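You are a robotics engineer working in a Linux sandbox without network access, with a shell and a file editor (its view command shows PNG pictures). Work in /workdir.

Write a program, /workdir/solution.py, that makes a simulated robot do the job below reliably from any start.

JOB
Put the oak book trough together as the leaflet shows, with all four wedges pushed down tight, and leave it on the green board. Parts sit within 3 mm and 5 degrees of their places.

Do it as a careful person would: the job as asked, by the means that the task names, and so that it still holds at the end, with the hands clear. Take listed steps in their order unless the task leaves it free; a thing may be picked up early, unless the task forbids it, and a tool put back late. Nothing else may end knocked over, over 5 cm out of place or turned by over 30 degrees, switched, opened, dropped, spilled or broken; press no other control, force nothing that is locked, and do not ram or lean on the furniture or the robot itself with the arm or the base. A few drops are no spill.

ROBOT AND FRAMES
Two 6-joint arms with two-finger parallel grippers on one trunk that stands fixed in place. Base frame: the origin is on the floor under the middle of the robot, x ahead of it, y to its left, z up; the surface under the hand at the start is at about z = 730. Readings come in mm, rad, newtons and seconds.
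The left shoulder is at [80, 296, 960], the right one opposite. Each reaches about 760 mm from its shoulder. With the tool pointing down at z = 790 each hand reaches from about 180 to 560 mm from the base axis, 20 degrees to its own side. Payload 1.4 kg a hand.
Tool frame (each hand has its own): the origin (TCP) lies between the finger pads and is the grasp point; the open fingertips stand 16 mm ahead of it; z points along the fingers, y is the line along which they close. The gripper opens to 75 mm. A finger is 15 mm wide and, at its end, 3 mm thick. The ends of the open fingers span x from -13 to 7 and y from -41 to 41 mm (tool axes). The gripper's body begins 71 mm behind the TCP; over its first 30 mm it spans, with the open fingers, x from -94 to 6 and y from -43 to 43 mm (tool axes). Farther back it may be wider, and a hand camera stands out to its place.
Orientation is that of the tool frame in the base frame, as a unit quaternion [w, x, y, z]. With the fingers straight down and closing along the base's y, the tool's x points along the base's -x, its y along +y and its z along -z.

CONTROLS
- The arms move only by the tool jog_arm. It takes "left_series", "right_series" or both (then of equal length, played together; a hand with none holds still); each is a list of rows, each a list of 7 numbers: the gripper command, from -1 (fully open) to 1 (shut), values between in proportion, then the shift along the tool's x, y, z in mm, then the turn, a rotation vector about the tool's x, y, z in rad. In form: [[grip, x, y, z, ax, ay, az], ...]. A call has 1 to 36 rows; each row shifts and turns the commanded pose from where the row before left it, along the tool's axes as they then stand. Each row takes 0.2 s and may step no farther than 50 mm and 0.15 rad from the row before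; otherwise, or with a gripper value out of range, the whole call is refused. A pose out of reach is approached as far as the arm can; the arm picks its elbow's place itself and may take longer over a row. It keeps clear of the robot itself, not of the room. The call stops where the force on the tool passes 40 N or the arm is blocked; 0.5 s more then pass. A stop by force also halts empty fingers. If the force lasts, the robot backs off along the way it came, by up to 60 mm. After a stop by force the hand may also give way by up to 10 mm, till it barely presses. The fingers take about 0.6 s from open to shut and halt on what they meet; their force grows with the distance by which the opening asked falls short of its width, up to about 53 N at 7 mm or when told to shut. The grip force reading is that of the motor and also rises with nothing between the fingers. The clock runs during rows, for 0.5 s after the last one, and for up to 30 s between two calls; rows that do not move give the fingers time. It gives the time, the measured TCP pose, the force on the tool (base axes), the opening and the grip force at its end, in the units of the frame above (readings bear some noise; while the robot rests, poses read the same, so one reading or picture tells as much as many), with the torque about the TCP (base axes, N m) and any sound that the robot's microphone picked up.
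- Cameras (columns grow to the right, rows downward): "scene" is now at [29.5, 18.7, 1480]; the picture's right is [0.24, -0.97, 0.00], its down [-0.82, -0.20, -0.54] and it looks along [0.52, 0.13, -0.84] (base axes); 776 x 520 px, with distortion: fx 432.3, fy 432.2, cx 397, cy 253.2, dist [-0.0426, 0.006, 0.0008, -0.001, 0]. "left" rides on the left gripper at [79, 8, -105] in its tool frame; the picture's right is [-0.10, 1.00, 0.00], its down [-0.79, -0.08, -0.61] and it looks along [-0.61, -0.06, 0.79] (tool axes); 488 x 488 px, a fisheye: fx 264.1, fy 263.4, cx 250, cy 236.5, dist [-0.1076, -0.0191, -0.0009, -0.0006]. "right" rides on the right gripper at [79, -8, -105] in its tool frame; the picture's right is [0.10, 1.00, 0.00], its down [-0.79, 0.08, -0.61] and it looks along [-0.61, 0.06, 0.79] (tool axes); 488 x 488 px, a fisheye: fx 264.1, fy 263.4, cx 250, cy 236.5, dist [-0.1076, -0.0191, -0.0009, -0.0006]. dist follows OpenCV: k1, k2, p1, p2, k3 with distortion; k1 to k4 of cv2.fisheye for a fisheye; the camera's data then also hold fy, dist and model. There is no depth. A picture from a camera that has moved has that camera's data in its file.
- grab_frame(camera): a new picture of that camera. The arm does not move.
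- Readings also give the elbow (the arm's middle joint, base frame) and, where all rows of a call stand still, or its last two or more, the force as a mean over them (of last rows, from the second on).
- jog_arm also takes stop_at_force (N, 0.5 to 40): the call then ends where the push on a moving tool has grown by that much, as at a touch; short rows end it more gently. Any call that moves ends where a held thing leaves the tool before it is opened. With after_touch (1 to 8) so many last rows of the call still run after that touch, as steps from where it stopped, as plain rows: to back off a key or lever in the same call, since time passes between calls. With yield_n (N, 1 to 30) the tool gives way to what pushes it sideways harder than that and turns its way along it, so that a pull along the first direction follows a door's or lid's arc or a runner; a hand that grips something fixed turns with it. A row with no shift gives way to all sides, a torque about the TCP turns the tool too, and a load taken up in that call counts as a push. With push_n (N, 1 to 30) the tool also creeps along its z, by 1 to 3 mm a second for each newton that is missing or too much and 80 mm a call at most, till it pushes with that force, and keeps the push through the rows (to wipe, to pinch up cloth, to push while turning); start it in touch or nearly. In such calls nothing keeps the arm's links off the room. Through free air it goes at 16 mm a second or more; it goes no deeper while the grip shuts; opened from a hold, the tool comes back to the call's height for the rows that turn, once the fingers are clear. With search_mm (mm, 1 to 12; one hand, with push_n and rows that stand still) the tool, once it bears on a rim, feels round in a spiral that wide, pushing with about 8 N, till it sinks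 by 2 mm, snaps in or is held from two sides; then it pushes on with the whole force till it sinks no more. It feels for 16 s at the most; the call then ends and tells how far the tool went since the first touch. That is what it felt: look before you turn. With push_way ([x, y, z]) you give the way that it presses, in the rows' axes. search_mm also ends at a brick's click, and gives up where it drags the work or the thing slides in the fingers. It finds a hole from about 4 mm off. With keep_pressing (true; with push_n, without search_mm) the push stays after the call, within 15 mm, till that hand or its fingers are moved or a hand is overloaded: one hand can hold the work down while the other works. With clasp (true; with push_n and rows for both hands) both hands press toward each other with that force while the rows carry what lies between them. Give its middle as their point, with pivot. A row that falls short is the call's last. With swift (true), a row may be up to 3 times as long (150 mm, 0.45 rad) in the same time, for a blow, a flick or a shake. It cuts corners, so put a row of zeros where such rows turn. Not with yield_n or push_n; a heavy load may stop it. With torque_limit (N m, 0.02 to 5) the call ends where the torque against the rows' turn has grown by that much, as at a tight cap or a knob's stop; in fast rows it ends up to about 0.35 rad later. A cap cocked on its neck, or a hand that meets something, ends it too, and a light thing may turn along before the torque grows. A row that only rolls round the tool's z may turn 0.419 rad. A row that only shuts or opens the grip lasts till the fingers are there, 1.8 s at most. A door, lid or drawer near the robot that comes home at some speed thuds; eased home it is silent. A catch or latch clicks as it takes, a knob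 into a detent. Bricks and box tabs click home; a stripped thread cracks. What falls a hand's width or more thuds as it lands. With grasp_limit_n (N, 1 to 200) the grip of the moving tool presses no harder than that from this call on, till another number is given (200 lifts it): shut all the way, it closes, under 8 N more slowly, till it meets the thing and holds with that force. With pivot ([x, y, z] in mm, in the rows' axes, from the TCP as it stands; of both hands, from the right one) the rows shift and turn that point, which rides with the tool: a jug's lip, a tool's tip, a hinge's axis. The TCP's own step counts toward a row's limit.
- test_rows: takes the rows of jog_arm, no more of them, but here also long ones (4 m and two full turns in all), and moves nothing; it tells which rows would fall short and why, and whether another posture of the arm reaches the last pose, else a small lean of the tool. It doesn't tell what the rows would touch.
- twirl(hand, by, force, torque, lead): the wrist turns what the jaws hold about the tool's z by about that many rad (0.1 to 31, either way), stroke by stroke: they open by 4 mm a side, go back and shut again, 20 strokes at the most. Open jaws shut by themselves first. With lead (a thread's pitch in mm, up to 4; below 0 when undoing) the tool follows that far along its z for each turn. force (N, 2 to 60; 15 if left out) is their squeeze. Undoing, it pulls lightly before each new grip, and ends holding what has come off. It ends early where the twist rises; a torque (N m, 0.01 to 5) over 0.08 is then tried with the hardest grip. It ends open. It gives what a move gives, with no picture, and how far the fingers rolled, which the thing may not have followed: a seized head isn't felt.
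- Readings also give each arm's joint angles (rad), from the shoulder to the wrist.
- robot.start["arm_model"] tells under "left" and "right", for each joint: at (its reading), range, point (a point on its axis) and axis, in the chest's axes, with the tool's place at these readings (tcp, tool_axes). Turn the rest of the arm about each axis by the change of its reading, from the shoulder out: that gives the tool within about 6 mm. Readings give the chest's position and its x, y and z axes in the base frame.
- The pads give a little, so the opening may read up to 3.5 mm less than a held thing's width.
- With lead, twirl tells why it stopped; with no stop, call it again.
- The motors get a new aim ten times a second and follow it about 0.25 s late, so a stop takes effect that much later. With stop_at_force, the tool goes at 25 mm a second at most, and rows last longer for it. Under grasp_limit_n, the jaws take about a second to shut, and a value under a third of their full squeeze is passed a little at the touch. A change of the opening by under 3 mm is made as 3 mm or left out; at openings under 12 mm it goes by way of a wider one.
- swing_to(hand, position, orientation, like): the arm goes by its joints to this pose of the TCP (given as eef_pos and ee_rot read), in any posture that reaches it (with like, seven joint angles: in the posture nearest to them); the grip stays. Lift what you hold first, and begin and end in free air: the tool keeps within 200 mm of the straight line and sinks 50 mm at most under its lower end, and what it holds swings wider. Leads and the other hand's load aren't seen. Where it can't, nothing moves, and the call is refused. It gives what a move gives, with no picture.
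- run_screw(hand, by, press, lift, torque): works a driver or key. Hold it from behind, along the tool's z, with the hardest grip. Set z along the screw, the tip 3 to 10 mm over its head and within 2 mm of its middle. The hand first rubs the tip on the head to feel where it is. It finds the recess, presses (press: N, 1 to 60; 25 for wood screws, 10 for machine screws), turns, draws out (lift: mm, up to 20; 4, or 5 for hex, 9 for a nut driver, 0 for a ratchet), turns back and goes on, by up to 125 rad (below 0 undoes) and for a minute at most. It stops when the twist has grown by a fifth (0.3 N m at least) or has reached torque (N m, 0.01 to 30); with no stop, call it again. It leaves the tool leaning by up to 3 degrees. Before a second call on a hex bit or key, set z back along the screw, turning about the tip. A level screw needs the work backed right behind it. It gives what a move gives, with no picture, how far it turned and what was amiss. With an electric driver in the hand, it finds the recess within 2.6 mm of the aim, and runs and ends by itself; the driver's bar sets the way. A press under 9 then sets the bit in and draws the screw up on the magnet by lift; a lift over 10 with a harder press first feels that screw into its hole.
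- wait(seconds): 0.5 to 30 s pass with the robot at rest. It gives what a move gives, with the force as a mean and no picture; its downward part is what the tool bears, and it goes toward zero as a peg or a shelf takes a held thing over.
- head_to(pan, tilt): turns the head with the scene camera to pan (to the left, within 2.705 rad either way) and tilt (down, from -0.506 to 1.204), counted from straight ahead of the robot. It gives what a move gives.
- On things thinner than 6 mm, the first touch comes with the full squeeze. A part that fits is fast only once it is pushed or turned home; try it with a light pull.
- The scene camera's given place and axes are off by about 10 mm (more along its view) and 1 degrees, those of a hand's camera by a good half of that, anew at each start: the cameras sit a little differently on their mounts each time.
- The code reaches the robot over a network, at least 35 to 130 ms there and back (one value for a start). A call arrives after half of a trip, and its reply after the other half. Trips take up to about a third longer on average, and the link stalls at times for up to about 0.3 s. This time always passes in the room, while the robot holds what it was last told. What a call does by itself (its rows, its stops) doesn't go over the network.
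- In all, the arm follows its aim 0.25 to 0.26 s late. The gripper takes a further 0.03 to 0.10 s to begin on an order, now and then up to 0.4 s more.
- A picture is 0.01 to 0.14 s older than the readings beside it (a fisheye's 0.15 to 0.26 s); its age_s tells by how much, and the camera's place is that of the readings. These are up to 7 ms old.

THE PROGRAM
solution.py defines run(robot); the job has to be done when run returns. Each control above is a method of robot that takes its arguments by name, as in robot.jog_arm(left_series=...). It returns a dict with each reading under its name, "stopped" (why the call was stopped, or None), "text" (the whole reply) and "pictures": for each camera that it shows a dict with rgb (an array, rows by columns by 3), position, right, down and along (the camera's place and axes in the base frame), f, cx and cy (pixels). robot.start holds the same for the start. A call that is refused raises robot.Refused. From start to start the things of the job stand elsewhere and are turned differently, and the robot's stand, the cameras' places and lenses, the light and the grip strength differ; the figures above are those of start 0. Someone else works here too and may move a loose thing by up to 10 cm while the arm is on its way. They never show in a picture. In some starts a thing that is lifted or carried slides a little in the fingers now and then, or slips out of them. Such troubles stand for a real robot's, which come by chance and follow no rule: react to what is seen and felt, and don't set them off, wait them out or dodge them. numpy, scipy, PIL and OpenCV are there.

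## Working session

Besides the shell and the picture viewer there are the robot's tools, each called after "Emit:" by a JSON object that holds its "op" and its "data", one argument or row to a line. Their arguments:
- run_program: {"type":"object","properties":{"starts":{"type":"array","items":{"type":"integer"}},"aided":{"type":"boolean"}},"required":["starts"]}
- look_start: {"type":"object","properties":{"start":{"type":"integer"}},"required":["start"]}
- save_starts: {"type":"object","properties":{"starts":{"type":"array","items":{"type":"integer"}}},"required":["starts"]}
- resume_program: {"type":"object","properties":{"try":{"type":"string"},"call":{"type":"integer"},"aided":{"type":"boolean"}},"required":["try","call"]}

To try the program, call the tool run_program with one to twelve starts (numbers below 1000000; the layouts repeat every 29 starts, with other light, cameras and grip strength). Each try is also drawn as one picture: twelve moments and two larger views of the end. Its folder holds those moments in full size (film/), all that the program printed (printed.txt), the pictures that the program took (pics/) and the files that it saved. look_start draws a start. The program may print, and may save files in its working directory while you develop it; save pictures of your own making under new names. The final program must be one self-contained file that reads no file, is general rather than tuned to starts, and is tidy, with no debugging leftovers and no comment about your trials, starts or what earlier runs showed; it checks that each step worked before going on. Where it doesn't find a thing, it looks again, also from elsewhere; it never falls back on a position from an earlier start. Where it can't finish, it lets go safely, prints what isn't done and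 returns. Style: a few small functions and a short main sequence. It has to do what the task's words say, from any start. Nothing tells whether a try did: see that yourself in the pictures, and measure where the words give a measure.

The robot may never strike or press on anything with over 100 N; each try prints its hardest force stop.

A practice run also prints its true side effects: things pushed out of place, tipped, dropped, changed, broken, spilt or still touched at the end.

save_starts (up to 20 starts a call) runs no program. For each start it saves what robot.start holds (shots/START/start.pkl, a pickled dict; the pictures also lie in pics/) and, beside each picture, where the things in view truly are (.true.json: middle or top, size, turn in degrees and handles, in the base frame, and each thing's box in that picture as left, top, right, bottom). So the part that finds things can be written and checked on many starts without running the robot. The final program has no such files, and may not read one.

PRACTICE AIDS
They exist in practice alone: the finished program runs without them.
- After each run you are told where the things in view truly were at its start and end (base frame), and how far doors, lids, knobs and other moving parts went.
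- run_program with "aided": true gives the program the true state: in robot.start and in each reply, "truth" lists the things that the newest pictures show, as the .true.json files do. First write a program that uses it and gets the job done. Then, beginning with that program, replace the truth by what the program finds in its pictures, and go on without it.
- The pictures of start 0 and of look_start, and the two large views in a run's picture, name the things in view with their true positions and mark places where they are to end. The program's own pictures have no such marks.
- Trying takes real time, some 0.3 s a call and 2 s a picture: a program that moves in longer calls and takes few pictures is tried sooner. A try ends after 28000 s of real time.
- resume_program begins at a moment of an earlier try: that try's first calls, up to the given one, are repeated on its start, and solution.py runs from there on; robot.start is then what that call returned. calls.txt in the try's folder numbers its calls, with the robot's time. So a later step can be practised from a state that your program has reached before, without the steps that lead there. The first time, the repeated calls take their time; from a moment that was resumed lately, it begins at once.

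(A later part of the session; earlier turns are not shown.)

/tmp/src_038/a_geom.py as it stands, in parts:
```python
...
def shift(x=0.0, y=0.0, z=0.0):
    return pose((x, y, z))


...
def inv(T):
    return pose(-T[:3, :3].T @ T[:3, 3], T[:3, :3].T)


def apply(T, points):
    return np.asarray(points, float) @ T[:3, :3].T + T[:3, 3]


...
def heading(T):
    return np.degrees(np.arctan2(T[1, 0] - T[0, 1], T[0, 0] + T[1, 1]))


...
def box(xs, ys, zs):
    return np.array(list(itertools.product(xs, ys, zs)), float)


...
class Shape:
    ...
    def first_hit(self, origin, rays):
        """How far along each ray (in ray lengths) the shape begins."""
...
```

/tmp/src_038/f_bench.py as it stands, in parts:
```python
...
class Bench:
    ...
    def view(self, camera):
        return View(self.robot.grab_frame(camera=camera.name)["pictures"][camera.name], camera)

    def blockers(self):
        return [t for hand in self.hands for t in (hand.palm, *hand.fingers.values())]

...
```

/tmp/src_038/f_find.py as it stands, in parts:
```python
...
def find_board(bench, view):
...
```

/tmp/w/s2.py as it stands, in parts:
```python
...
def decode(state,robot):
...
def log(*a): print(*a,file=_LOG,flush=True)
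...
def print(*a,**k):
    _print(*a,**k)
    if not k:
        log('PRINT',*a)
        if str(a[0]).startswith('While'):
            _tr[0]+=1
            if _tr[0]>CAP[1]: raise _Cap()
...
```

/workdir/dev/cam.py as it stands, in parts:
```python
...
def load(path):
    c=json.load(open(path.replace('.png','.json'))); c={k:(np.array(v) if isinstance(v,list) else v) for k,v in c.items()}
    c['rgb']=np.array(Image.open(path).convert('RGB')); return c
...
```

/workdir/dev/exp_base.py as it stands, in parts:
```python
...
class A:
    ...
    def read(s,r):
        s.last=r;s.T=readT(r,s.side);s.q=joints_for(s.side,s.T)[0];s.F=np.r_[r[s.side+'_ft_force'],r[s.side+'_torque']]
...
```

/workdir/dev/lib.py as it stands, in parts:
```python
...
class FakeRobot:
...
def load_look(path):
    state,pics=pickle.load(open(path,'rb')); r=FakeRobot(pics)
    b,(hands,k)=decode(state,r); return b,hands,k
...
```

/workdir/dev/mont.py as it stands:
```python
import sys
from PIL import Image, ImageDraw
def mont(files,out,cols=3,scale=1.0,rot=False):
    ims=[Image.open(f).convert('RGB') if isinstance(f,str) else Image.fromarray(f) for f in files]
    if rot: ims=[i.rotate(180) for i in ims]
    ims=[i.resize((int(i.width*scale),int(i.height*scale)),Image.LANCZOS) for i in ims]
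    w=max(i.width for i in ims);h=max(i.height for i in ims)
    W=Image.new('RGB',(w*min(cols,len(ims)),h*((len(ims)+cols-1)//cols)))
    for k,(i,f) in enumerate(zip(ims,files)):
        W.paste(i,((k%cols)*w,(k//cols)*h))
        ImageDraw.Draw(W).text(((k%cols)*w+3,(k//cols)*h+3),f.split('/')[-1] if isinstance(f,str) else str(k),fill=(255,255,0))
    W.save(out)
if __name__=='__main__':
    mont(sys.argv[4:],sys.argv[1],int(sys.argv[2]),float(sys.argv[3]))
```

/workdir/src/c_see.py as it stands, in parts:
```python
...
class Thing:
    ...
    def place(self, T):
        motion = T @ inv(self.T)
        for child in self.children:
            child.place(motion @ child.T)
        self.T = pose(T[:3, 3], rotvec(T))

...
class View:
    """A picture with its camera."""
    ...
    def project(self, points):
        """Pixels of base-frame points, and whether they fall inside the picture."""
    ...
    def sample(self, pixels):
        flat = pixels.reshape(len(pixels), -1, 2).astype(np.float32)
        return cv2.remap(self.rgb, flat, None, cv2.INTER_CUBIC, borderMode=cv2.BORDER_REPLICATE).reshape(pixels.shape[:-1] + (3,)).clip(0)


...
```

Emit:
{"op": "run_program", "data": {
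  "starts": [109,110,111,112,113,114,115,116,117,118,119,120],
  "aided": true
}}

```text
start 109: the program ran to its end; ended at 29 s after 13 calls; force stops 0; side effects: none; picture: runs/038_start109/film.png
truly, at the start (base frame, mm): green board top [492.0, -42.0, 740.0], turned -91.0 degrees; trough shelf middle [527.0, -42.0, 749.0], turned -91.0 degrees; trough rail middle [387.0, -40.0, 762.0], turned -91.0 degrees; trough end middle [525.0, 203.0, 808.0], turned -91.0 degrees; dark wedge middle [427.0, -376.0, 777.0], turned -91.0 degrees; dark wedge middle [467.0, -376.0, 777.0], turned -91.0 degrees; trough end middle [518.0, -287.0, 808.0], turned -91.0 degrees; dark wedge middle [507.0, -377.0, 777.0], turned -91.0 degrees; dark wedge middle [547.0, -377.0, 777.0], turned -91.0 degrees; wedge block middle [487.0, -377.0, 755.0], turned -91.0 degrees; split spindle middle [614.0, -635.0, 812.0], turned -90.0 degrees
truly, at the end (base frame, mm): green board top [492.0, -42.0, 740.0], turned -91.0 degrees; trough shelf middle [527.0, -42.0, 749.0], turned -91.0 degrees; trough rail middle [387.0, -40.0, 762.0], turned -91.0 degrees; trough end middle [525.0, 203.0, 808.0], turned -91.0 degrees; dark wedge middle [427.0, -376.0, 777.0], turned -91.0 degrees; dark wedge middle [467.0, -376.0, 777.0], turned -91.0 degrees; trough end middle [518.0, -287.0, 808.0], turned -91.0 degrees; dark wedge middle [507.0, -377.0, 777.0], turned -91.0 degrees; dark wedge middle [547.0, -377.0, 777.0], turned -91.0 degrees; wedge block middle [487.0, -377.0, 755.0], turned -91.0 degrees; split spindle middle [614.0, -635.0, 812.0], turned -90.0 degrees; turned knob middle [625.0, -712.0, 923.0], turned -90.0 degrees
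Stopped: the left hand's camera does not make out the board
Not done: putting the shelf on; wedging the shelf on the left; putting the rail on; wedging the rail on the left; putting the end on; wedging the shelf on the right; wedging the rail on the right

start 110: the program ran to its end; ended at 989 s after 776 calls; force stops 0; side effects: none; picture: runs/038_start110/film.png
truly, at the start (base frame, mm): green board top [526.0, 162.0, 740.0], turned -90.0 degrees; trough shelf middle [561.0, 163.0, 749.0], turned -90.0 degrees; trough rail middle [421.0, 162.0, 762.0], turned -90.0 degrees; trough end middle [555.0, 408.0, 808.0], turned -90.0 degrees; dark wedge middle [468.0, -173.0, 777.0], turned -90.0 degrees; dark wedge middle [508.0, -173.0, 777.0], turned -90.0 degrees; trough end middle [558.0, -82.0, 808.0], turned -90.0 degrees; dark wedge middle [548.0, -172.0, 777.0], turned -90.0 degrees; dark wedge middle [588.0, -172.0, 777.0], turned -90.0 degrees; book trough parts board middle [526.0, 162.0, 735.0], turned -90.0 degrees; turned knob middle [675.0, -512.0, 923.0], turned -90.0 degrees; split spindle middle [664.0, -435.0, 812.0], turned -90.0 degrees; wedge block middle [528.0, -173.0, 755.0], turned -90.0 degrees; spindle middle [675.0, -559.0, 826.0], turned -90.0 degrees
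truly, at the end (base frame, mm): green board top [526.0, 162.0, 740.0], turned -90.0 degrees; trough shelf middle [402.0, 105.0, 779.0], turned -91.0 degrees; trough rail middle [468.0, 104.0, 845.0], turned -91.0 degrees; trough end middle [425.0, 224.0, 808.0], turned -91.0 degrees; dark wedge middle [404.0, 240.0, 775.0], turned -91.0 degrees; dark wedge middle [470.0, 238.0, 840.0], turned -91.0 degrees; trough end middle [421.0, -14.0, 808.0], turned -91.0 degrees; dark wedge middle [400.0, -29.0, 776.0], turned -91.0 degrees; dark wedge middle [465.0, -30.0, 841.0], turned -91.0 degrees; turned knob middle [675.0, -512.0, 923.0], turned -90.0 degrees; split spindle middle [664.0, -435.0, 812.0], turned -90.0 degrees; spindle middle [675.0, -559.0, 826.0], turned -90.0 degrees; top rail middle [675.0, -630.0, 896.0], turned -90.0 degrees; wedge block middle [526.0, -173.0, 755.0], turned -90.0 degrees; book trough parts board middle [526.0, 162.0, 735.0], turned -90.0 degrees
The trough is together and wedged.

start 111: the program ran to its end; ended at 820 s after 655 calls; force stops 0; side effects: none; picture: runs/038_start111/film.png
truly, at the start (base frame, mm): green board top [431.0, 126.0, 740.0], turned -88.0 degrees; trough shelf middle [466.0, 127.0, 749.0], turned -88.0 degrees; trough rail middle [326.0, 122.0, 762.0], turned -88.0 degrees; trough end middle [452.0, 372.0, 808.0], turned -88.0 degrees; dark wedge middle [383.0, -211.0, 777.0], turned -88.0 degrees; dark wedge middle [423.0, -210.0, 777.0], turned -88.0 degrees; trough end middle [470.0, -118.0, 808.0], turned -88.0 degrees; dark wedge middle [463.0, -208.0, 777.0], turned -88.0 degrees; dark wedge middle [503.0, -207.0, 777.0], turned -88.0 degrees; wedge block middle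 [443.0, -209.0, 755.0], turned -88.0 degrees; book trough parts board middle [431.0, 126.0, 735.0], turned -88.0 degrees
truly, at the end (base frame, mm): green board top [431.0, 126.0, 740.0], turned -88.0 degrees; trough shelf middle [344.0, 65.0, 779.0], turned -90.0 degrees; trough rail middle [410.0, 66.0, 845.0], turned -90.0 degrees; trough end middle [365.0, 184.0, 808.0], turned -90.0 degrees; dark wedge middle [343.0, 200.0, 774.0], turned -90.0 degrees; dark wedge middle [409.0, 200.0, 840.0], turned -90.0 degrees; trough end middle [366.0, -54.0, 808.0], turned -90.0 degrees; dark wedge middle [345.0, -69.0, 775.0], turned -90.0 degrees; dark wedge middle [411.0, -69.0, 841.0], turned -90.0 degrees; turned knob middle [575.0, -562.0, 923.0], turned -90.0 degrees; split spindle middle [564.0, -485.0, 812.0], turned -90.0 degrees; wedge block middle [427.0, -194.0, 755.0], turned -88.0 degrees; split spindle middle [616.0, -485.0, 812.0], turned 10.0 degrees; spindle middle [575.0, -610.0, 826.0], turned -90.0 degrees; top rail middle [575.0, -680.0, 896.0], turned -90.0 degrees; spindle block middle [590.0, -485.0, 741.0], turned -90.0 degrees
The trough is together and wedged.

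start 112: the program ran to its end; ended at 998 s after 793 calls; force stops 0; side effects: none; picture: runs/038_start112/film.png
truly, at the start (base frame, mm): green board top [481.0, -55.0, 740.0], turned -90.0 degrees; trough shelf middle [516.0, -55.0, 749.0], turned -90.0 degrees; trough rail middle [376.0, -56.0, 762.0], turned -90.0 degrees; trough end middle [511.0, 190.0, 808.0], turned -90.0 degrees; dark wedge middle [422.0, -391.0, 777.0], turned -90.0 degrees; dark wedge middle [462.0, -390.0, 777.0], turned -90.0 degrees; trough end middle [512.0, -300.0, 808.0], turned -90.0 degrees; dark wedge middle [502.0, -390.0, 777.0], turned -90.0 degrees; dark wedge middle [542.0, -390.0, 777.0], turned -90.0 degrees; wedge block middle [482.0, -390.0, 755.0], turned -90.0 degrees; split spindle middle [614.0, -585.0, 812.0], turned -90.0 degrees; turned knob middle [625.0, -662.0, 923.0], turned -90.0 degrees
truly, at the end (base frame, mm): green board top [481.0, -56.0, 740.0], turned -90.0 degrees; trough shelf middle [421.0, 24.0, 779.0], turned -90.0 degrees; trough rail middle [488.0, 24.0, 845.0], turned -90.0 degrees; trough end middle [442.0, 143.0, 808.0], turned -90.0 degrees; dark wedge middle [420.0, 158.0, 775.0], turned -90.0 degrees; dark wedge middle [486.0, 159.0, 840.0], turned -90.0 degrees; trough end middle [443.0, -95.0, 808.0], turned -90.0 degrees; dark wedge middle [422.0, -111.0, 776.0], turned -90.0 degrees; dark wedge middle [488.0, -110.0, 842.0], turned -90.0 degrees; wedge block middle [479.0, -389.0, 755.0], turned -90.0 degrees; split spindle middle [614.0, -585.0, 812.0], turned -90.0 degrees; turned knob middle [625.0, -662.0, 923.0], turned -90.0 degrees; split spindle middle [666.0, -585.0, 812.0], turned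 10.0 degrees
While wedging the shelf on the left: the wedge does not go down
The trough is together and wedged.

start 113: the program ran to its end; ended at 876 s after 708 calls; force stops 0; side effects: none; picture: runs/038_start113/film.png
truly, at the start (base frame, mm): green board top [526.0, 117.0, 740.0], turned -89.0 degrees; trough shelf middle [561.0, 118.0, 749.0], turned -89.0 degrees; trough rail middle [421.0, 115.0, 762.0], turned -89.0 degrees; trough end middle [551.0, 363.0, 808.0], turned -89.0 degrees; dark wedge middle [472.0, -219.0, 777.0], turned -89.0 degrees; dark wedge middle [512.0, -218.0, 777.0], turned -89.0 degrees; trough end middle [560.0, -127.0, 808.0], turned -89.0 degrees; dark wedge middle [552.0, -217.0, 777.0], turned -89.0 degrees; dark wedge middle [592.0, -217.0, 777.0], turned -89.0 degrees; turned knob middle [675.0, -562.0, 923.0], turned -90.0 degrees; split spindle middle [664.0, -485.0, 812.0], turned -90.0 degrees; book trough parts board middle [526.0, 117.0, 735.0], turned -89.0 degrees; spindle middle [675.0, -609.0, 826.0], turned -90.0 degrees; top rail middle [675.0, -680.0, 896.0], turned -90.0 degrees; spindle middle [675.0, -656.0, 826.0], turned -90.0 degrees; wedge block middle [532.0, -218.0, 755.0], turned -89.0 degrees
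truly, at the end (base frame, mm): green board top [526.0, 117.0, 740.0], turned -89.0 degrees; trough shelf middle [405.0, 78.0, 779.0], turned -91.0 degrees; trough rail middle [471.0, 77.0, 845.0], turned -91.0 degrees; trough end middle [427.0, 196.0, 808.0], turned -91.0 degrees; dark wedge middle [406.0, 212.0, 775.0], turned -91.0 degrees; dark wedge middle [472.0, 211.0, 840.0], turned -91.0 degrees; trough end middle [425.0, -42.0, 808.0], turned -91.0 degrees; dark wedge middle [404.0, -57.0, 775.0], turned -91.0 degrees; dark wedge middle [470.0, -57.0, 841.0], turned -91.0 degrees; turned knob middle [675.0, -562.0, 923.0], turned -90.0 degrees; wedge block middle [525.0, -218.0, 755.0], turned -89.0 degrees; split spindle middle [664.0, -485.0, 812.0], turned -90.0 degrees
The trough is together and wedged.

start 114: the program ran to its end; ended at 824 s after 636 calls; force stops 0; side effects: none; picture: runs/038_start114/film.png
truly, at the start (base frame, mm): green board top [392.0, 64.0, 740.0], turned -90.0 degrees; trough shelf middle [427.0, 64.0, 749.0], turned -90.0 degrees; trough rail middle [287.0, 64.0, 762.0], turned -90.0 degrees; trough end middle [422.0, 309.0, 808.0], turned -90.0 degrees; dark wedge middle [333.0, -271.0, 777.0], turned -90.0 degrees; dark wedge middle [373.0, -271.0, 777.0], turned -90.0 degrees; trough end middle [422.0, -181.0, 808.0], turned -90.0 degrees; dark wedge middle [413.0, -271.0, 777.0], turned -90.0 degrees; dark wedge middle [453.0, -271.0, 777.0], turned -90.0 degrees; wedge block middle [393.0, -271.0, 755.0], turned -90.0 degrees; book trough parts board middle [392.0, 64.0, 735.0], turned -90.0 degrees; book trough leaflet middle [720.0, 77.0, 863.0], turned -83.0 degrees; split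 spindle middle [514.0, -535.0, 812.0], turned -90.0 degrees; split spindle middle [566.0, -535.0, 812.0], turned 10.0 degrees
truly, at the end (base frame, mm): trough shelf middle [385.0, 103.0, 779.0], turned -81.0 degrees; trough rail middle [451.0, 114.0, 845.0], turned -81.0 degrees; trough end middle [388.0, 224.0, 808.0], turned -81.0 degrees; dark wedge middle [364.0, 236.0, 774.0], turned -81.0 degrees; dark wedge middle [430.0, 246.0, 840.0], turned -81.0 degrees; trough end middle [425.0, -11.0, 808.0], turned -81.0 degrees; dark wedge middle [406.0, -29.0, 775.0], turned -81.0 degrees; dark wedge middle [471.0, -19.0, 841.0], turned -81.0 degrees; turned knob middle [525.0, -612.0, 923.0], turned -90.0 degrees; split spindle middle [514.0, -535.0, 812.0], turned -90.0 degrees; wedge block middle [394.0, -277.0, 755.0], turned -98.0 degrees; split spindle middle [566.0, -535.0, 812.0], turned 10.0 degrees; spindle middle [525.0, -660.0, 826.0], turned -90.0 degrees; spindle block middle [540.0, -535.0, 741.0], turned -90.0 degrees; top rail middle [525.0, -730.0, 896.0], turned -90.0 degrees; spindle middle [525.0, -707.0, 826.0], turned -90.0 degrees
The trough is together and wedged.

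start 115: the program ran to its end; ended at 1518 s after 1430 calls; force stops 0; side effects: trough end0 is still touched; trough end1 is still touched; picture: runs/038_start115/film.png
truly, at the start (base frame, mm): green board top [435.0, 4.0, 740.0], turned -89.0 degrees; trough shelf middle [470.0, 4.0, 749.0], turned -89.0 degrees; trough rail middle [330.0, 3.0, 762.0], turned -89.0 degrees; trough end middle [463.0, 249.0, 808.0], turned -89.0 degrees; dark wedge middle [379.0, -332.0, 777.0], turned -89.0 degrees; dark wedge middle [419.0, -331.0, 777.0], turned -89.0 degrees; trough end middle [468.0, -241.0, 808.0], turned -89.0 degrees; dark wedge middle [459.0, -331.0, 777.0], turned -89.0 degrees; dark wedge middle [499.0, -331.0, 777.0], turned -89.0 degrees; wedge block middle [439.0, -331.0, 755.0], turned -89.0 degrees; turned knob middle [575.0, -662.0, 923.0], turned -90.0 degrees; split spindle middle [564.0, -585.0, 812.0], turned -90.0 degrees; split spindle middle [616.0, -585.0, 812.0], turned 10.0 degrees
truly, at the end (base frame, mm): green board top [436.0, 5.0, 740.0], turned -89.0 degrees; trough shelf middle [367.0, 111.0, 778.0], turned -80.0 degrees; trough rail middle [432.0, 123.0, 843.0], turned -80.0 degrees; trough end middle [367.0, 232.0, 808.0], turned -80.0 degrees; dark wedge middle [343.0, 243.0, 779.0], turned -80.0 degrees; dark wedge middle [408.0, 256.0, 852.0], turned -80.0 degrees; trough end middle [429.0, -59.0, 809.0], turned -83.0 degrees; dark wedge middle [463.0, -329.0, 777.0], turned -105.0 degrees; book trough parts board middle [436.0, 5.0, 735.0], turned -89.0 degrees; wedge block middle [405.0, -314.0, 755.0], turned -105.0 degrees; book trough leaflet middle [740.0, 32.0, 863.0], turned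 -95.0 degrees
While putting the end on: the right end does not take up both tenons
cap

start 116: the program ran to its end; ended at 915 s after 728 calls; force stops 0; side effects: none; picture: runs/038_start116/film.png
truly, at the start (base frame, mm): green board top [432.0, 170.0, 740.0], turned -88.0 degrees; trough shelf middle [467.0, 171.0, 749.0], turned -88.0 degrees; trough rail middle [327.0, 166.0, 762.0], turned -88.0 degrees; trough end middle [453.0, 416.0, 808.0], turned -88.0 degrees; dark wedge middle [384.0, -167.0, 777.0], turned -88.0 degrees; dark wedge middle [424.0, -166.0, 777.0], turned -88.0 degrees; trough end middle [470.0, -74.0, 808.0], turned -88.0 degrees; dark wedge middle [464.0, -164.0, 777.0], turned -88.0 degrees; dark wedge middle [504.0, -163.0, 777.0], turned -88.0 degrees; book trough parts board middle [432.0, 170.0, 735.0], turned -88.0 degrees; turned knob middle [575.0, -512.0, 923.0], turned -90.0 degrees; split spindle middle [564.0, -435.0, 812.0], turned -90.0 degrees; spindle middle [575.0, -560.0, 826.0], turned -90.0 degrees; split spindle middle [616.0, -435.0, 812.0], turned 10.0 degrees; wedge block middle [444.0, -165.0, 755.0], turned -88.0 degrees; top rail middle [575.0, -630.0, 896.0], turned -90.0 degrees
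truly, at the end (base frame, mm): trough shelf middle [392.0, 91.0, 779.0], turned -89.0 degrees; trough rail middle [458.0, 93.0, 845.0], turned -89.0 degrees; trough end middle [411.0, 211.0, 808.0], turned -89.0 degrees; dark wedge middle [390.0, 226.0, 774.0], turned -89.0 degrees; dark wedge middle [455.0, 227.0, 840.0], turned -89.0 degrees; trough end middle [416.0, -27.0, 808.0], turned -89.0 degrees; dark wedge middle [395.0, -43.0, 776.0], turned -89.0 degrees; dark wedge middle [461.0, -42.0, 841.0], turned -89.0 degrees; turned knob middle [575.0, -512.0, 923.0], turned -90.0 degrees; split spindle middle [564.0, -435.0, 812.0], turned -90.0 degrees; spindle middle [575.0, -560.0, 826.0], turned -90.0 degrees; top rail middle [575.0, -630.0, 896.0], turned -90.0 degrees; spindle middle [575.0, -607.0, 826.0], turned -90.0 degrees; split spindle middle [616.0, -435.0, 812.0], turned 10.0 degrees; book trough parts board middle [432.0, 170.0, 735.0], turned -88.0 degrees; spindle middle [575.0, -654.0, 826.0], turned -90.0 degrees
The trough is together and wedged.

start 117: the program ran to its end; ended at 957 s after 802 calls; force stops 0; side effects: none; picture: runs/038_start117/film.png
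truly, at the start (base frame, mm): green board top [445.0, -56.0, 740.0], turned -90.0 degrees; trough shelf middle [480.0, -56.0, 749.0], turned -90.0 degrees; trough rail middle [340.0, -57.0, 762.0], turned -90.0 degrees; trough end middle [473.0, 189.0, 808.0], turned -90.0 degrees; dark wedge middle [388.0, -392.0, 777.0], turned -90.0 degrees; dark wedge middle [428.0, -391.0, 777.0], turned -90.0 degrees; trough end middle [477.0, -301.0, 808.0], turned -90.0 degrees; dark wedge middle [468.0, -391.0, 777.0], turned -90.0 degrees; dark wedge middle [508.0, -391.0, 777.0], turned -90.0 degrees; book trough parts board middle [445.0, -56.0, 735.0], turned -90.0 degrees; turned knob middle [575.0, -712.0, 923.0], turned -90.0 degrees; split spindle middle [564.0, -635.0, 812.0], turned -90.0 degrees; wedge block middle [448.0, -391.0, 755.0], turned -90.0 degrees; spindle middle [575.0, -760.0, 826.0], turned -90.0 degrees; split spindle middle [616.0, -635.0, 812.0], turned 10.0 degrees; top rail middle [575.0, -830.0, 896.0], turned -90.0 degrees
truly, at the end (base frame, mm): trough shelf middle [417.0, 32.0, 779.0], turned -90.0 degrees; trough rail middle [483.0, 31.0, 845.0], turned -90.0 degrees; trough end middle [439.0, 150.0, 808.0], turned -90.0 degrees; dark wedge middle [418.0, 166.0, 774.0], turned -90.0 degrees; dark wedge middle [484.0, 166.0, 840.0], turned -91.0 degrees; trough end middle [438.0, -88.0, 808.0], turned -90.0 degrees; dark wedge middle [417.0, -103.0, 776.0], turned -90.0 degrees; dark wedge middle [482.0, -103.0, 841.0], turned -90.0 degrees; wedge block middle [449.0, -393.0, 755.0], turned -89.0 degrees; split spindle middle [564.0, -635.0, 812.0], turned -90.0 degrees; turned knob middle [575.0, -712.0, 923.0], turned -90.0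 degrees; split spindle middle [616.0, -635.0, 812.0], turned 10.0 degrees; spindle block middle [590.0, -635.0, 741.0], turned -90.0 degrees
The trough is together and wedged.

start 118: the program ran to its end; ended at 1055 s after 774 calls; force stops 0; side effects: none; picture: runs/038_start118/film.png
truly, at the start (base frame, mm): green board top [438.0, 33.0, 740.0], turned -89.0 degrees; trough shelf middle [473.0, 34.0, 749.0], turned -89.0 degrees; trough rail middle [333.0, 31.0, 762.0], turned -89.0 degrees; trough end middle [462.0, 279.0, 808.0], turned -89.0 degrees; dark wedge middle [387.0, -303.0, 777.0], turned -89.0 degrees; dark wedge middle [427.0, -302.0, 777.0], turned -89.0 degrees; trough end middle [474.0, -211.0, 808.0], turned -89.0 degrees; dark wedge middle [467.0, -301.0, 777.0], turned -89.0 degrees; dark wedge middle [507.0, -300.0, 777.0], turned -89.0 degrees; turned knob middle [575.0, -612.0, 923.0], turned -90.0 degrees; split spindle middle [564.0, -535.0, 812.0], turned -90.0 degrees; book trough parts board middle [438.0, 33.0, 735.0], turned -89.0 degrees; spindle middle [575.0, -660.0, 826.0], turned -90.0 degrees; top rail middle [575.0, -730.0, 896.0], turned -90.0 degrees; spindle middle [575.0, -707.0, 826.0], turned -90.0 degrees; split spindle middle [616.0, -535.0, 812.0], turned 10.0 degrees
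truly, at the end (base frame, mm): trough shelf middle [405.0, 43.0, 779.0], turned -83.0 degrees; trough rail middle [470.0, 51.0, 845.0], turned -83.0 degrees; trough end middle [411.0, 163.0, 808.0], turned -83.0 degrees; dark wedge middle [388.0, 176.0, 774.0], turned -83.0 degrees; dark wedge middle [453.0, 184.0, 840.0], turned -83.0 degrees; trough end middle [440.0, -73.0, 808.0], turned -83.0 degrees; dark wedge middle [421.0, -91.0, 776.0], turned -83.0 degrees; dark wedge middle [486.0, -83.0, 842.0], turned -83.0 degrees; wedge block middle [446.0, -301.0, 755.0], turned -89.0 degrees; turned knob middle [575.0, -612.0, 923.0], turned -90.0 degrees; split spindle middle [564.0, -535.0, 812.0], turned -90.0 degrees; split spindle middle [616.0, -535.0, 812.0], turned 10.0 degrees; spindle middle [575.0, -660.0, 826.0], turned -90.0 degrees; spindle block middle [590.0, -535.0, 741.0], turned -90.0 degrees; top rail middle [575.0, -730.0, 896.0], turned -90.0 degrees; spindle middle [575.0, -707.0, 826.0], turned -90.0 degrees
While wedging the shelf on the left: the left hand missed the wedge
While wedging the shelf on the left: the left hand missed the wedge
The trough is together and wedged.

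start 119: the program ran to its end; ended at 886 s after 703 calls; force stops 0; side effects: none; picture: runs/038_start119/film.png
truly, at the start (base frame, mm): green board top [432.0, 81.0, 740.0], turned -90.0 degrees; trough shelf middle [467.0, 81.0, 749.0], turned -90.0 degrees; trough rail middle [327.0, 81.0, 762.0], turned -90.0 degrees; trough end middle [462.0, 326.0, 808.0], turned -90.0 degrees; dark wedge middle [372.0, -254.0, 777.0], turned -90.0 degrees; dark wedge middle [412.0, -254.0, 777.0], turned -90.0 degrees; trough end middle [462.0, -164.0, 808.0], turned -90.0 degrees; dark wedge middle [452.0, -254.0, 777.0], turned -90.0 degrees; dark wedge middle [492.0, -254.0, 777.0], turned -90.0 degrees; book trough parts board middle [432.0, 81.0, 735.0], turned -90.0 degrees; turned knob middle [575.0, -562.0, 923.0], turned -90.0 degrees; split spindle middle [564.0, -485.0, 812.0], turned -90.0 degrees; spindle middle [575.0, -610.0, 826.0], turned -90.0 degrees; top rail middle [575.0, -680.0, 896.0], turned -90.0 degrees; spindle middle [575.0, -657.0, 826.0], turned -90.0 degrees; split spindle middle [616.0, -485.0, 812.0], turned 10.0 degrees
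truly, at the end (base frame, mm): green board top [432.0, 81.0, 740.0], turned -90.0 degrees; trough shelf middle [340.0, 47.0, 779.0], turned -92.0 degrees; trough rail middle [406.0, 45.0, 845.0], turned -92.0 degrees; trough end middle [365.0, 165.0, 808.0], turned -92.0 degrees; dark wedge middle [345.0, 181.0, 774.0], turned -92.0 degrees; dark wedge middle [410.0, 179.0, 840.0], turned -92.0 degrees; trough end middle [357.0, -72.0, 808.0], turned -92.0 degrees; dark wedge middle [335.0, -87.0, 776.0], turned -92.0 degrees; dark wedge middle [401.0, -89.0, 841.0], turned -92.0 degrees; turned knob middle [575.0, -562.0, 923.0], turned -90.0 degrees; split spindle middle [564.0, -485.0, 812.0], turned -90.0 degrees; wedge block middle [434.0, -257.0, 755.0], turned -97.0 degrees; spindle middle [575.0, -610.0, 826.0], turned -90.0 degrees; split spindle middle [616.0, -485.0, 812.0], turned 10.0 degrees; top rail middle [575.0, -680.0, 896.0], turned -90.0 degrees; spindle middle [575.0, -657.0, 826.0], turned -90.0 degrees
While putting the rail on: the end has slid in the left hand
The trough is together and wedged.

start 120: the program ran to its end; ended at 838 s after 681 calls; force stops 0; side effects: none; picture: runs/038_start120/film.png
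truly, at the start (base frame, mm): green board top [444.0, -24.0, 740.0], turned -90.0 degrees; trough shelf middle [479.0, -24.0, 749.0], turned -90.0 degrees; trough rail middle [339.0, -24.0, 762.0], turned -90.0 degrees; trough end middle [475.0, 221.0, 808.0], turned -90.0 degrees; dark wedge middle [384.0, -359.0, 777.0], turned -90.0 degrees; dark wedge middle [424.0, -359.0, 777.0], turned -90.0 degrees; trough end middle [474.0, -269.0, 808.0], turned -90.0 degrees; dark wedge middle [464.0, -359.0, 777.0], turned -90.0 degrees; dark wedge middle [504.0, -359.0, 777.0], turned -90.0 degrees; book trough parts board middle [444.0, -24.0, 735.0], turned -90.0 degrees; wedge block middle [444.0, -359.0, 755.0], turned -90.0 degrees; split spindle middle [564.0, -635.0, 812.0], turned -90.0 degrees; turned knob middle [575.0, -712.0, 923.0], turned -90.0 degrees; book trough leaflet middle [749.0, 7.0, 863.0], turned -85.0 degrees
truly, at the end (base frame, mm): trough shelf middle [396.0, 73.0, 779.0], turned -80.0 degrees; trough rail middle [461.0, 84.0, 845.0], turned -80.0 degrees; trough end middle [396.0, 194.0, 808.0], turned -80.0 degrees; dark wedge middle [373.0, 205.0, 774.0], turned -80.0 degrees; dark wedge middle [438.0, 216.0, 840.0], turned -80.0 degrees; trough end middle [437.0, -41.0, 808.0], turned -80.0 degrees; dark wedge middle [419.0, -60.0, 776.0], turned -80.0 degrees; dark wedge middle [483.0, -49.0, 841.0], turned -80.0 degrees; wedge block middle [444.0, -358.0, 755.0], turned -90.0 degrees; split spindle middle [564.0, -635.0, 812.0], turned -90.0 degrees; turned knob middle [575.0, -712.0, 923.0], turned -90.0 degrees; split spindle middle [616.0, -635.0, 812.0], turned 10.0 degrees; spindle block middle [590.0, -635.0, 741.0],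 turned -90.0 degrees
The trough is together and wedged.
```

```bash
cd /workdir; ls runs/038_start109 runs/038_start109/pics; cat runs/038_start109/log.txt; python3 dev/mont.py /tmp/a.png 3 1 $(ls runs/038_start109/pics/*left*.png | tail -3) $(ls runs/038_start109/pics/*scene*.png | tail -1)
```

```text
runs/038_start109:
calls.txt
film
film.png
joints.txt
log.txt
pics
printed.txt
s000.pkl
solution.py
truth.txt

runs/038_start109/pics:
000_left.json
000_left.png
000_right.json
000_right.png
000_scene.json
000_scene.png
006_scene.json
006_scene.png
007_left.json
007_left.png
010_left.json
010_left.png
012_left.json
012_left.png
park left hand
park right hand
search shelf
    found False 0.00 [0. 0. 0. 0. 0. 0.]
search rail
    found False 0.00 [0. 0. 0. 0. 0. 0.]
search end
    found False 0.00 [0. 0. 0. 0. 0. 0.]
search end
    found False 0.00 [0. 0. 0. 0. 0. 0.]
search block
    found False 0.00 [0. 0. 0. 0. 0. 0.]
PRINT Stopped: the left hand's camera does not make out the board
park right hand
park left hand
PRINT Not done: putting the shelf on; wedging the shelf on the left; putting the rail on; wedging the rail on the left; putting the end on; wedging the shelf on the right; wedging the rail on the right
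```

View /tmp/a.png

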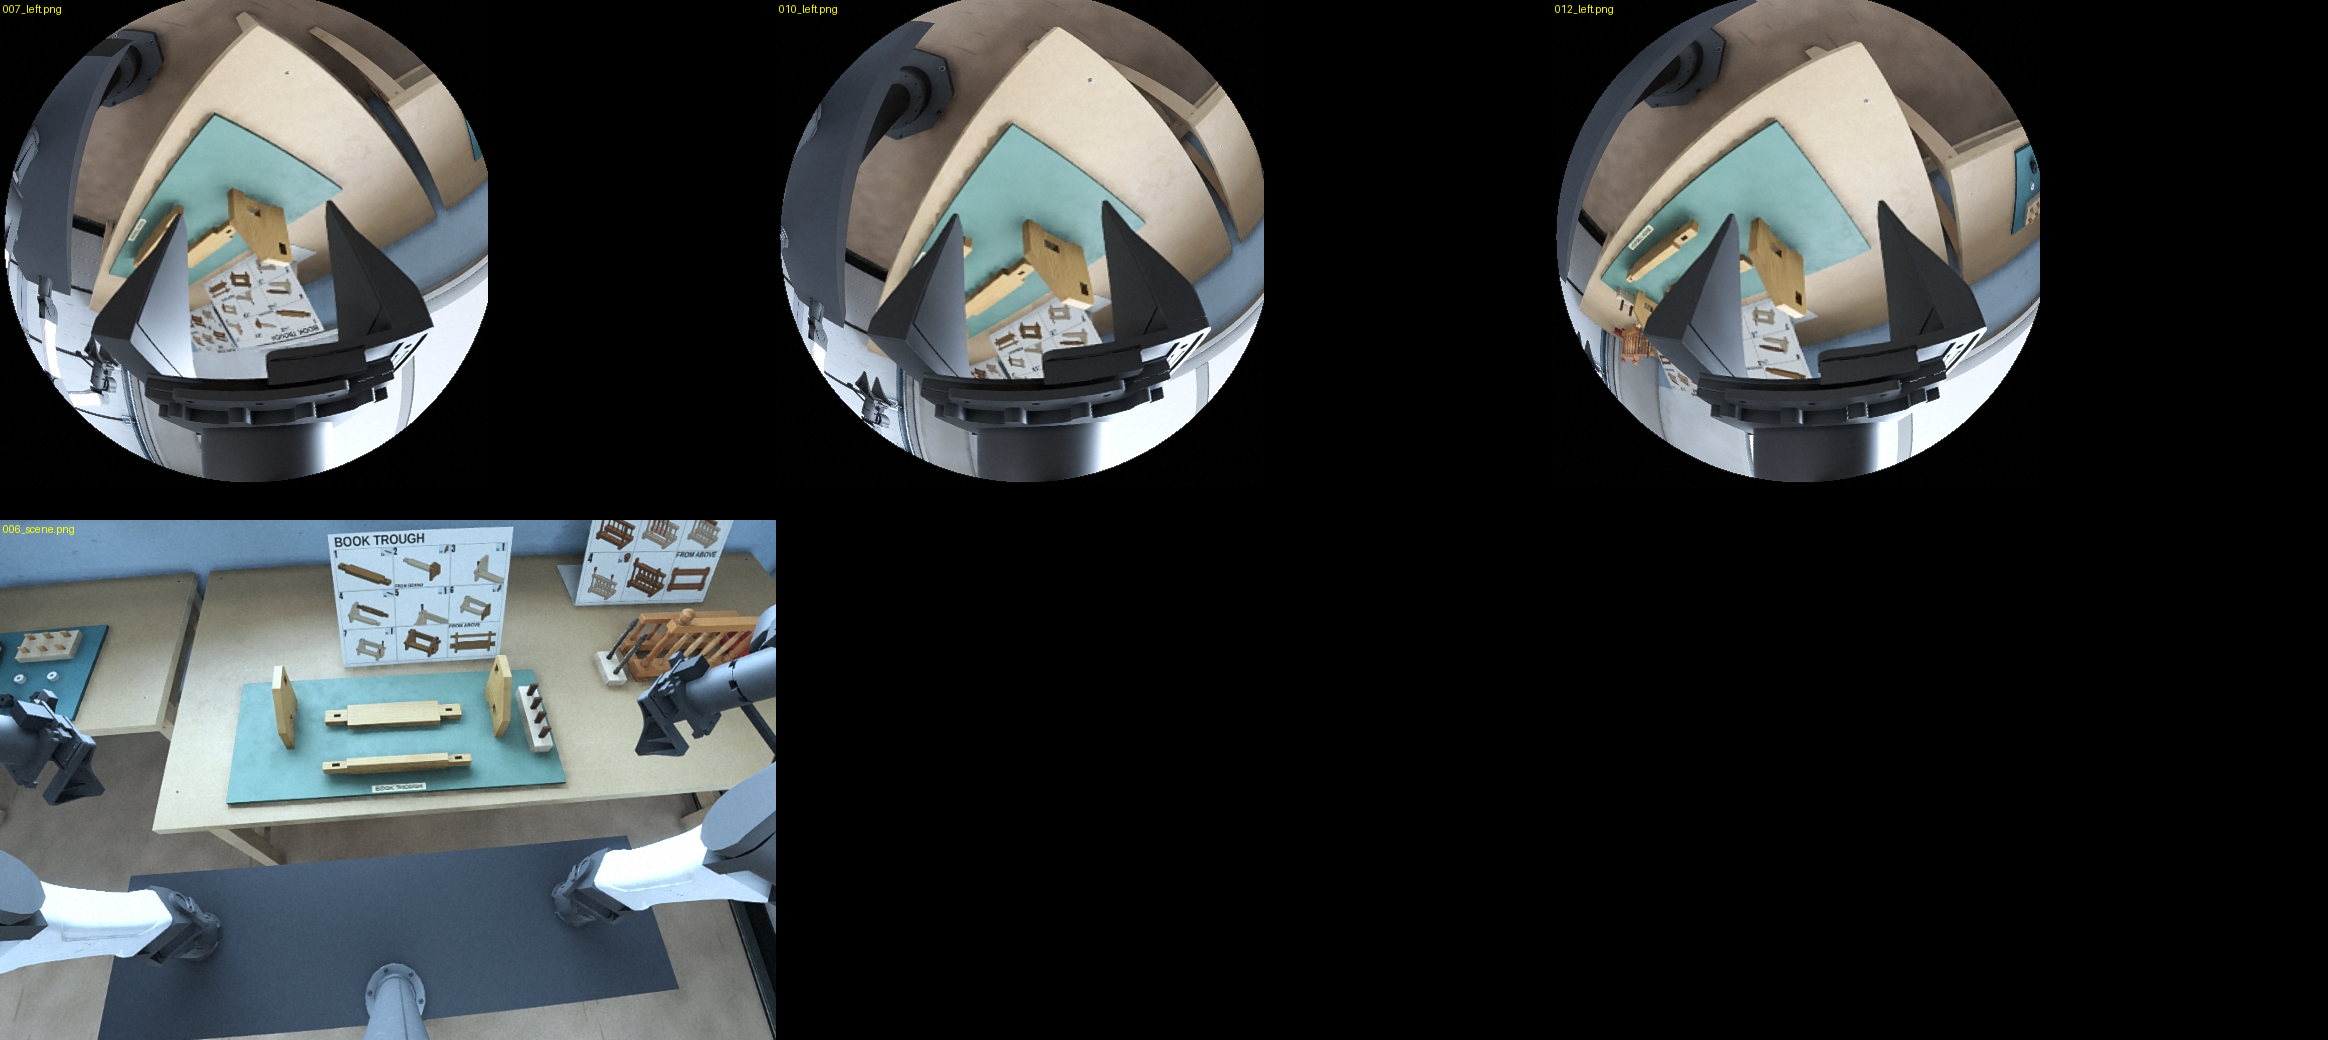

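```bash
cd /workdir; cat > /tmp/h1.py <<'E'
import os; os.environ['OMP_NUM_THREADS']='1'; os.environ['OPENBLAS_NUM_THREADS']='1'
exec(open('/workdir/dev/lib.py').read())
rows=[]
for d in sorted(glob.glob('/workdir/runs/0[23]*')):
    ks=sorted(glob.glob(d+'/k00[0-1].pkl'))
    try:
        state,pics=pickle.load(open(d+'/s000.pkl','rb')); r=FakeRobot(pics)
        if ks: b,_=decode(pickle.load(open(ks[0],'rb'))[0],r); b.head.camera; v=b.view(b.head.camera)
        else:
            b,_=decode(state,r); v=b.view(b.head.camera); ok=find_board(b,v); print(d,ok,b.board.found,b.board.at,heading(b.board.T))
            for p,P in zip(b.parts,(shift(35,0,9),shift(-105,0,22),shift(30,245),shift(30,-245),shift(0,-335))): p.place(b.board.T@P)
    except Exception as e: continue
    def col(P): return np.median(v.sample(v.project(P)[0]),axis=0)
    board=col(apply(b.board.T,box(range(-150,151,10),range(-360,361,10),[0])))
    oak=col(apply(b.shelf.T,box(range(-12,13,4),range(-90,91,10),[9])))
    endc=col(apply(b.ends[0].T,box(range(-10,50,4),[-9],range(60,90,4))))
    blk=col(apply(b.block.T,box(range(-70,70,4),[-14,14],[30])))
    table=col(apply(b.board.T,box(range(-100,101,10),[-420,420],[-10])))
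    rows.append((d[14:],board,oak,endc,blk,table))
pickle.dump(rows,open('/tmp/cols.pkl','wb'))
def ch(c): l=np.log(c+6); return np.array([l[0]-l[1],l[0]-l[2],l[1]])
seen=set()
for n,*cs in sorted(rows,key=lambda r:ch(r[2])[0]):
    if n[4:] in seen: continue
    seen.add(n[4:]); print(n.ljust(13),*[np.array2string(ch(c),precision=2,floatmode='fixed',sign=' ') for c in cs])
E
timeout 500 python3 /tmp/h1.py | awk 'NR<=22 || NR%5==0'
```

```text
/workdir/runs/034_start95 True 0.9437751004016064 [526.56  76.13 740.  ] -0.1349726437210896
/workdir/runs/037_start107 True 0.9053030303030303 [389.62   6.24 740.  ] 0.2598911149110376
/workdir/runs/038_start109 True 0.940959409594096 [475.77 -49.93 740.  ] -1.8384753924365227
034_start90   [-0.18 -0.04  4.57] [-0.26 -0.16  4.70] [ 0.23  0.67  4.20] [ 0.09  0.24  4.91] [ 0.15  0.36  4.90]
034_start93   [-0.11  0.04  5.02] [-0.18 -0.02  4.56] [ 0.30  0.84  4.72] [ 0.12  0.29  5.21] [ 0.15  0.39  5.18]
034_start96   [-0.21 -0.14  5.27] [-0.17 -0.06  4.79] [ 0.18  0.64  4.74] [ 0.02  0.12  5.30] [ 0.02  0.15  5.40]
034_start87   [-0.23 -0.09  4.66] [-0.16 -0.00  4.35] [ 0.20  0.64  4.45] [ 0.05  0.20  4.91] [ 0.09  0.33  4.95]
038_start109  [-0.30 -0.34  5.24] [-0.02  0.09  5.45] [ 0.04  0.32  4.95] [-0.06 -0.07  5.37] [-0.04  0.01  5.37]
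037_start104  [-0.22 -0.16  5.01] [ 0.10  0.32  5.24] [ 0.19  0.62  4.71] [ 0.04  0.12  5.24] [ 0.08  0.23  5.19]
037_start107  [-0.29 -0.24  4.95] [ 0.10  0.42  5.23] [ 0.14  0.49  4.66] [-0.00  0.05  5.31] [ 0.05  0.21  5.22]
033_start81   [-0.22 -0.16  4.88] [ 0.11  0.34  5.12] [ 0.22  0.64  4.55] [ 0.04  0.12  5.11] [ 0.07  0.24  5.09]
034_start86   [-0.23 -0.17  5.00] [ 0.11  0.36  5.21] [ 0.19  0.57  4.70] [ 0.04  0.13  5.21] [ 0.09  0.25  5.18]
038_start118  [-0.18 -0.05  4.77] [ 0.12  0.48  5.09] [ 0.20  0.65  4.55] [ 0.04  0.19  4.98] [ 0.10  0.33  4.95]
029_start49   [-0.09  0.11  5.24] [ 0.13  0.46  5.43] [ 0.26  0.86  5.01] [ 0.11  0.31  5.38] [ 0.14  0.43  5.35]
037_start100  [-0.20 -0.09  4.89] [ 0.14  0.41  5.10] [ 0.22  0.68  4.55] [ 0.07  0.20  5.05] [ 0.11  0.31  5.06]
038_start116  [-0.21 -0.15  4.77] [ 0.14  0.39  5.01] [ 0.24  0.67  4.46] [ 0.07  0.14  5.04] [ 0.10  0.27  4.97]
038_start119  [-0.21 -0.13  4.96] [ 0.14  0.42  5.18] [ 0.23  0.67  4.64] [ 0.07  0.18  5.15] [ 0.10  0.27  5.18]
038_start110  [-0.22 -0.12  4.94] [ 0.14  0.44  5.10] [ 0.23  0.66  4.60] [ 0.05  0.12  5.23] [ 0.10  0.27  5.13]
033_start58   [-0.23 -0.09  4.83] [ 0.15  0.49  5.06] [ 0.23  0.73  4.48] [ 0.05  0.20  5.04] [ 0.09  0.31  5.06]
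034_start95   [-0.15 -0.04  4.95] [ 0.15  0.42  5.18] [ 0.26  0.75  4.61] [ 0.09  0.21  5.16] [ 0.12  0.30  5.11]
037_start102  [-0.24 -0.16  4.94] [ 0.15  0.43  5.17] [ 0.23  0.64  4.60] [ 0.06  0.14  5.21] [ 0.10  0.25  5.15]
032_start57   [-0.27 -0.16  4.73] [ 0.15  0.50  5.00] [ 0.17  0.56  4.29] [ 0.07  0.20  4.89] [ 0.10  0.29  4.95]
033_start66   [-0.26 -0.22  4.68] [ 0.16  0.44  4.92] [ 0.19  0.52  4.43] [ 0.05  0.11  4.97] [ 0.10  0.24  4.94]
034_start91   [-0.17 -0.05  4.74] [ 0.16  0.55  5.00] [ 0.22  0.64  4.38] [ 0.07  0.20  4.95] [ 0.11  0.31  4.98]
033_start78   [-0.16 -0.02  4.93] [ 0.17  0.50  5.17] [ 0.26  0.75  4.70] [ 0.11  0.25  5.08] [ 0.14  0.38  5.08]
034_start94   [-0.23 -0.12  4.63] [ 0.18  0.54  4.88] [ 0.21  0.61  4.35] [ 0.07  0.19  4.95] [ 0.12  0.35  4.88]
037_start106  [-0.15 -0.00  4.76] [ 0.19  0.57  5.04] [ 0.27  0.77  4.50] [ 0.10  0.25  5.07] [ 0.14  0.39  5.01]
033_start73   [-0.13 -0.02  4.59] [ 0.20  0.55  4.92] [ 0.26  0.68  4.26] [ 0.11  0.25  4.92] [ 0.16  0.40  4.89]
030_start44   [-0.20 -0.06  4.66] [ 0.21  0.62  4.94] [ 0.27  0.73  4.43] [ 0.11  0.26  4.94] [ 0.16  0.39  4.94]
033_start59   [-0.13  0.07  4.84] [ 0.23  0.68  5.12] [ 0.28  0.80  4.85] [ 0.15  0.35  4.88] [ 0.21  0.51  4.91]
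038_start113  [-0.20 -0.01  4.42] [ 0.25  0.68  4.64] [ 0.25  0.70  4.07] [ 0.14  0.33  4.73] [ 0.19  0.48  4.76]
```

```bash
cd /workdir; cat > /tmp/h2.py <<'E'
import os; os.environ['OMP_NUM_THREADS']='1'; os.environ['OPENBLAS_NUM_THREADS']='1'
exec(open('/workdir/dev/lib.py').read())
rows=pickle.load(open('/tmp/cols.pkl','rb'))
def ch(c): l=np.log(c+6); return np.array([l[0]-l[1],l[0]-l[2]])
A=[];B=[];seen=set()
for n,board,oak,endc,blk,table in rows:
    if n[4:] in seen: continue
    seen.add(n[4:])
    state,pics=pickle.load(open('/workdir/runs/'+n+'/s000.pkl','rb')); im=FakeRobot(pics).pics['scene']['rgb'].reshape(-1,3).astype(float)
    br=im[im.sum(1)>np.percentile(im.sum(1),70)]
    A.append(np.r_[ch(board),ch(endc),ch(table)]); B.append(np.r_[ch(im.mean(0)),ch(np.median(br,axis=0))])
A=np.array(A);B=np.array(B); print(len(A),'mean',A.mean(0),'std',A.std(0)); print('B',B.mean(0),B.std(0))
for k in(0,2): d=A[:,:2]-B[:,k:k+2]; print(k,d.mean(0),d.std(0),d.min(0),d.max(0))
d=A[:,2:4]-A[:,:2]; print('end-board',d.mean(0),d.std(0),d.min(0),d.max(0))
# hands
H=[]
for n in sorted({r[0] for r in rows if r[0][:3]>='032'}):
    for side in('left','right'):
        for f in sorted(glob.glob('/workdir/runs/'+n+'/k0[012]*.pkl')):
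            st,pics=pickle.load(open(f,'rb'))
            if side in dict(pics):
                b,hands,k=load_look(f); v=b.view(getattr(b,side).camera); P=apply(b.board.T,box(range(-150,151,10),range(-360,361,10),[0])); px,ins=v.project(P)
                for t in b.parts+b.blockers():
                    o=apply(inv(t.T),v.camera.at); ins&=t.shape.first_hit(o,apply(inv(t.T),P)-o)>1
                c=np.median(v.sample(px[ins]),axis=0); raw=np.median(View({**v.lens,'model':'x'},v.camera).sample(px[ins]),axis=0)
                H.append(np.r_[ch(c),ch(raw)]); break
H=np.array(H); print(len(H),H.mean(0),H.std(0),H.min(0),H.max(0))
E
timeout 500 python3 /tmp/h2.py
```

```text
65 mean [-0.19 -0.07  0.24  0.68  0.13  0.35] std [0.05 0.09 0.05 0.1  0.04 0.09]
B [0.03 0.1  0.05 0.09] [0.04 0.07 0.05 0.09]
0 [-0.22 -0.17] [0.03 0.04] [-0.27 -0.27] [-0.15 -0.06]
2 [-0.24 -0.16] [0.04 0.08] [-0.33 -0.33] [-0.14 -0.01]
end-board [0.43 0.75] [0.03 0.04] [0.34 0.66] [0.48 0.83]
98 [-0.24 -0.14 -0.23 -0.11] [0.03 0.05 0.04 0.08] [-0.31 -0.28 -0.37 -0.31] [-0.17  0.04 -0.14  0.11]
```

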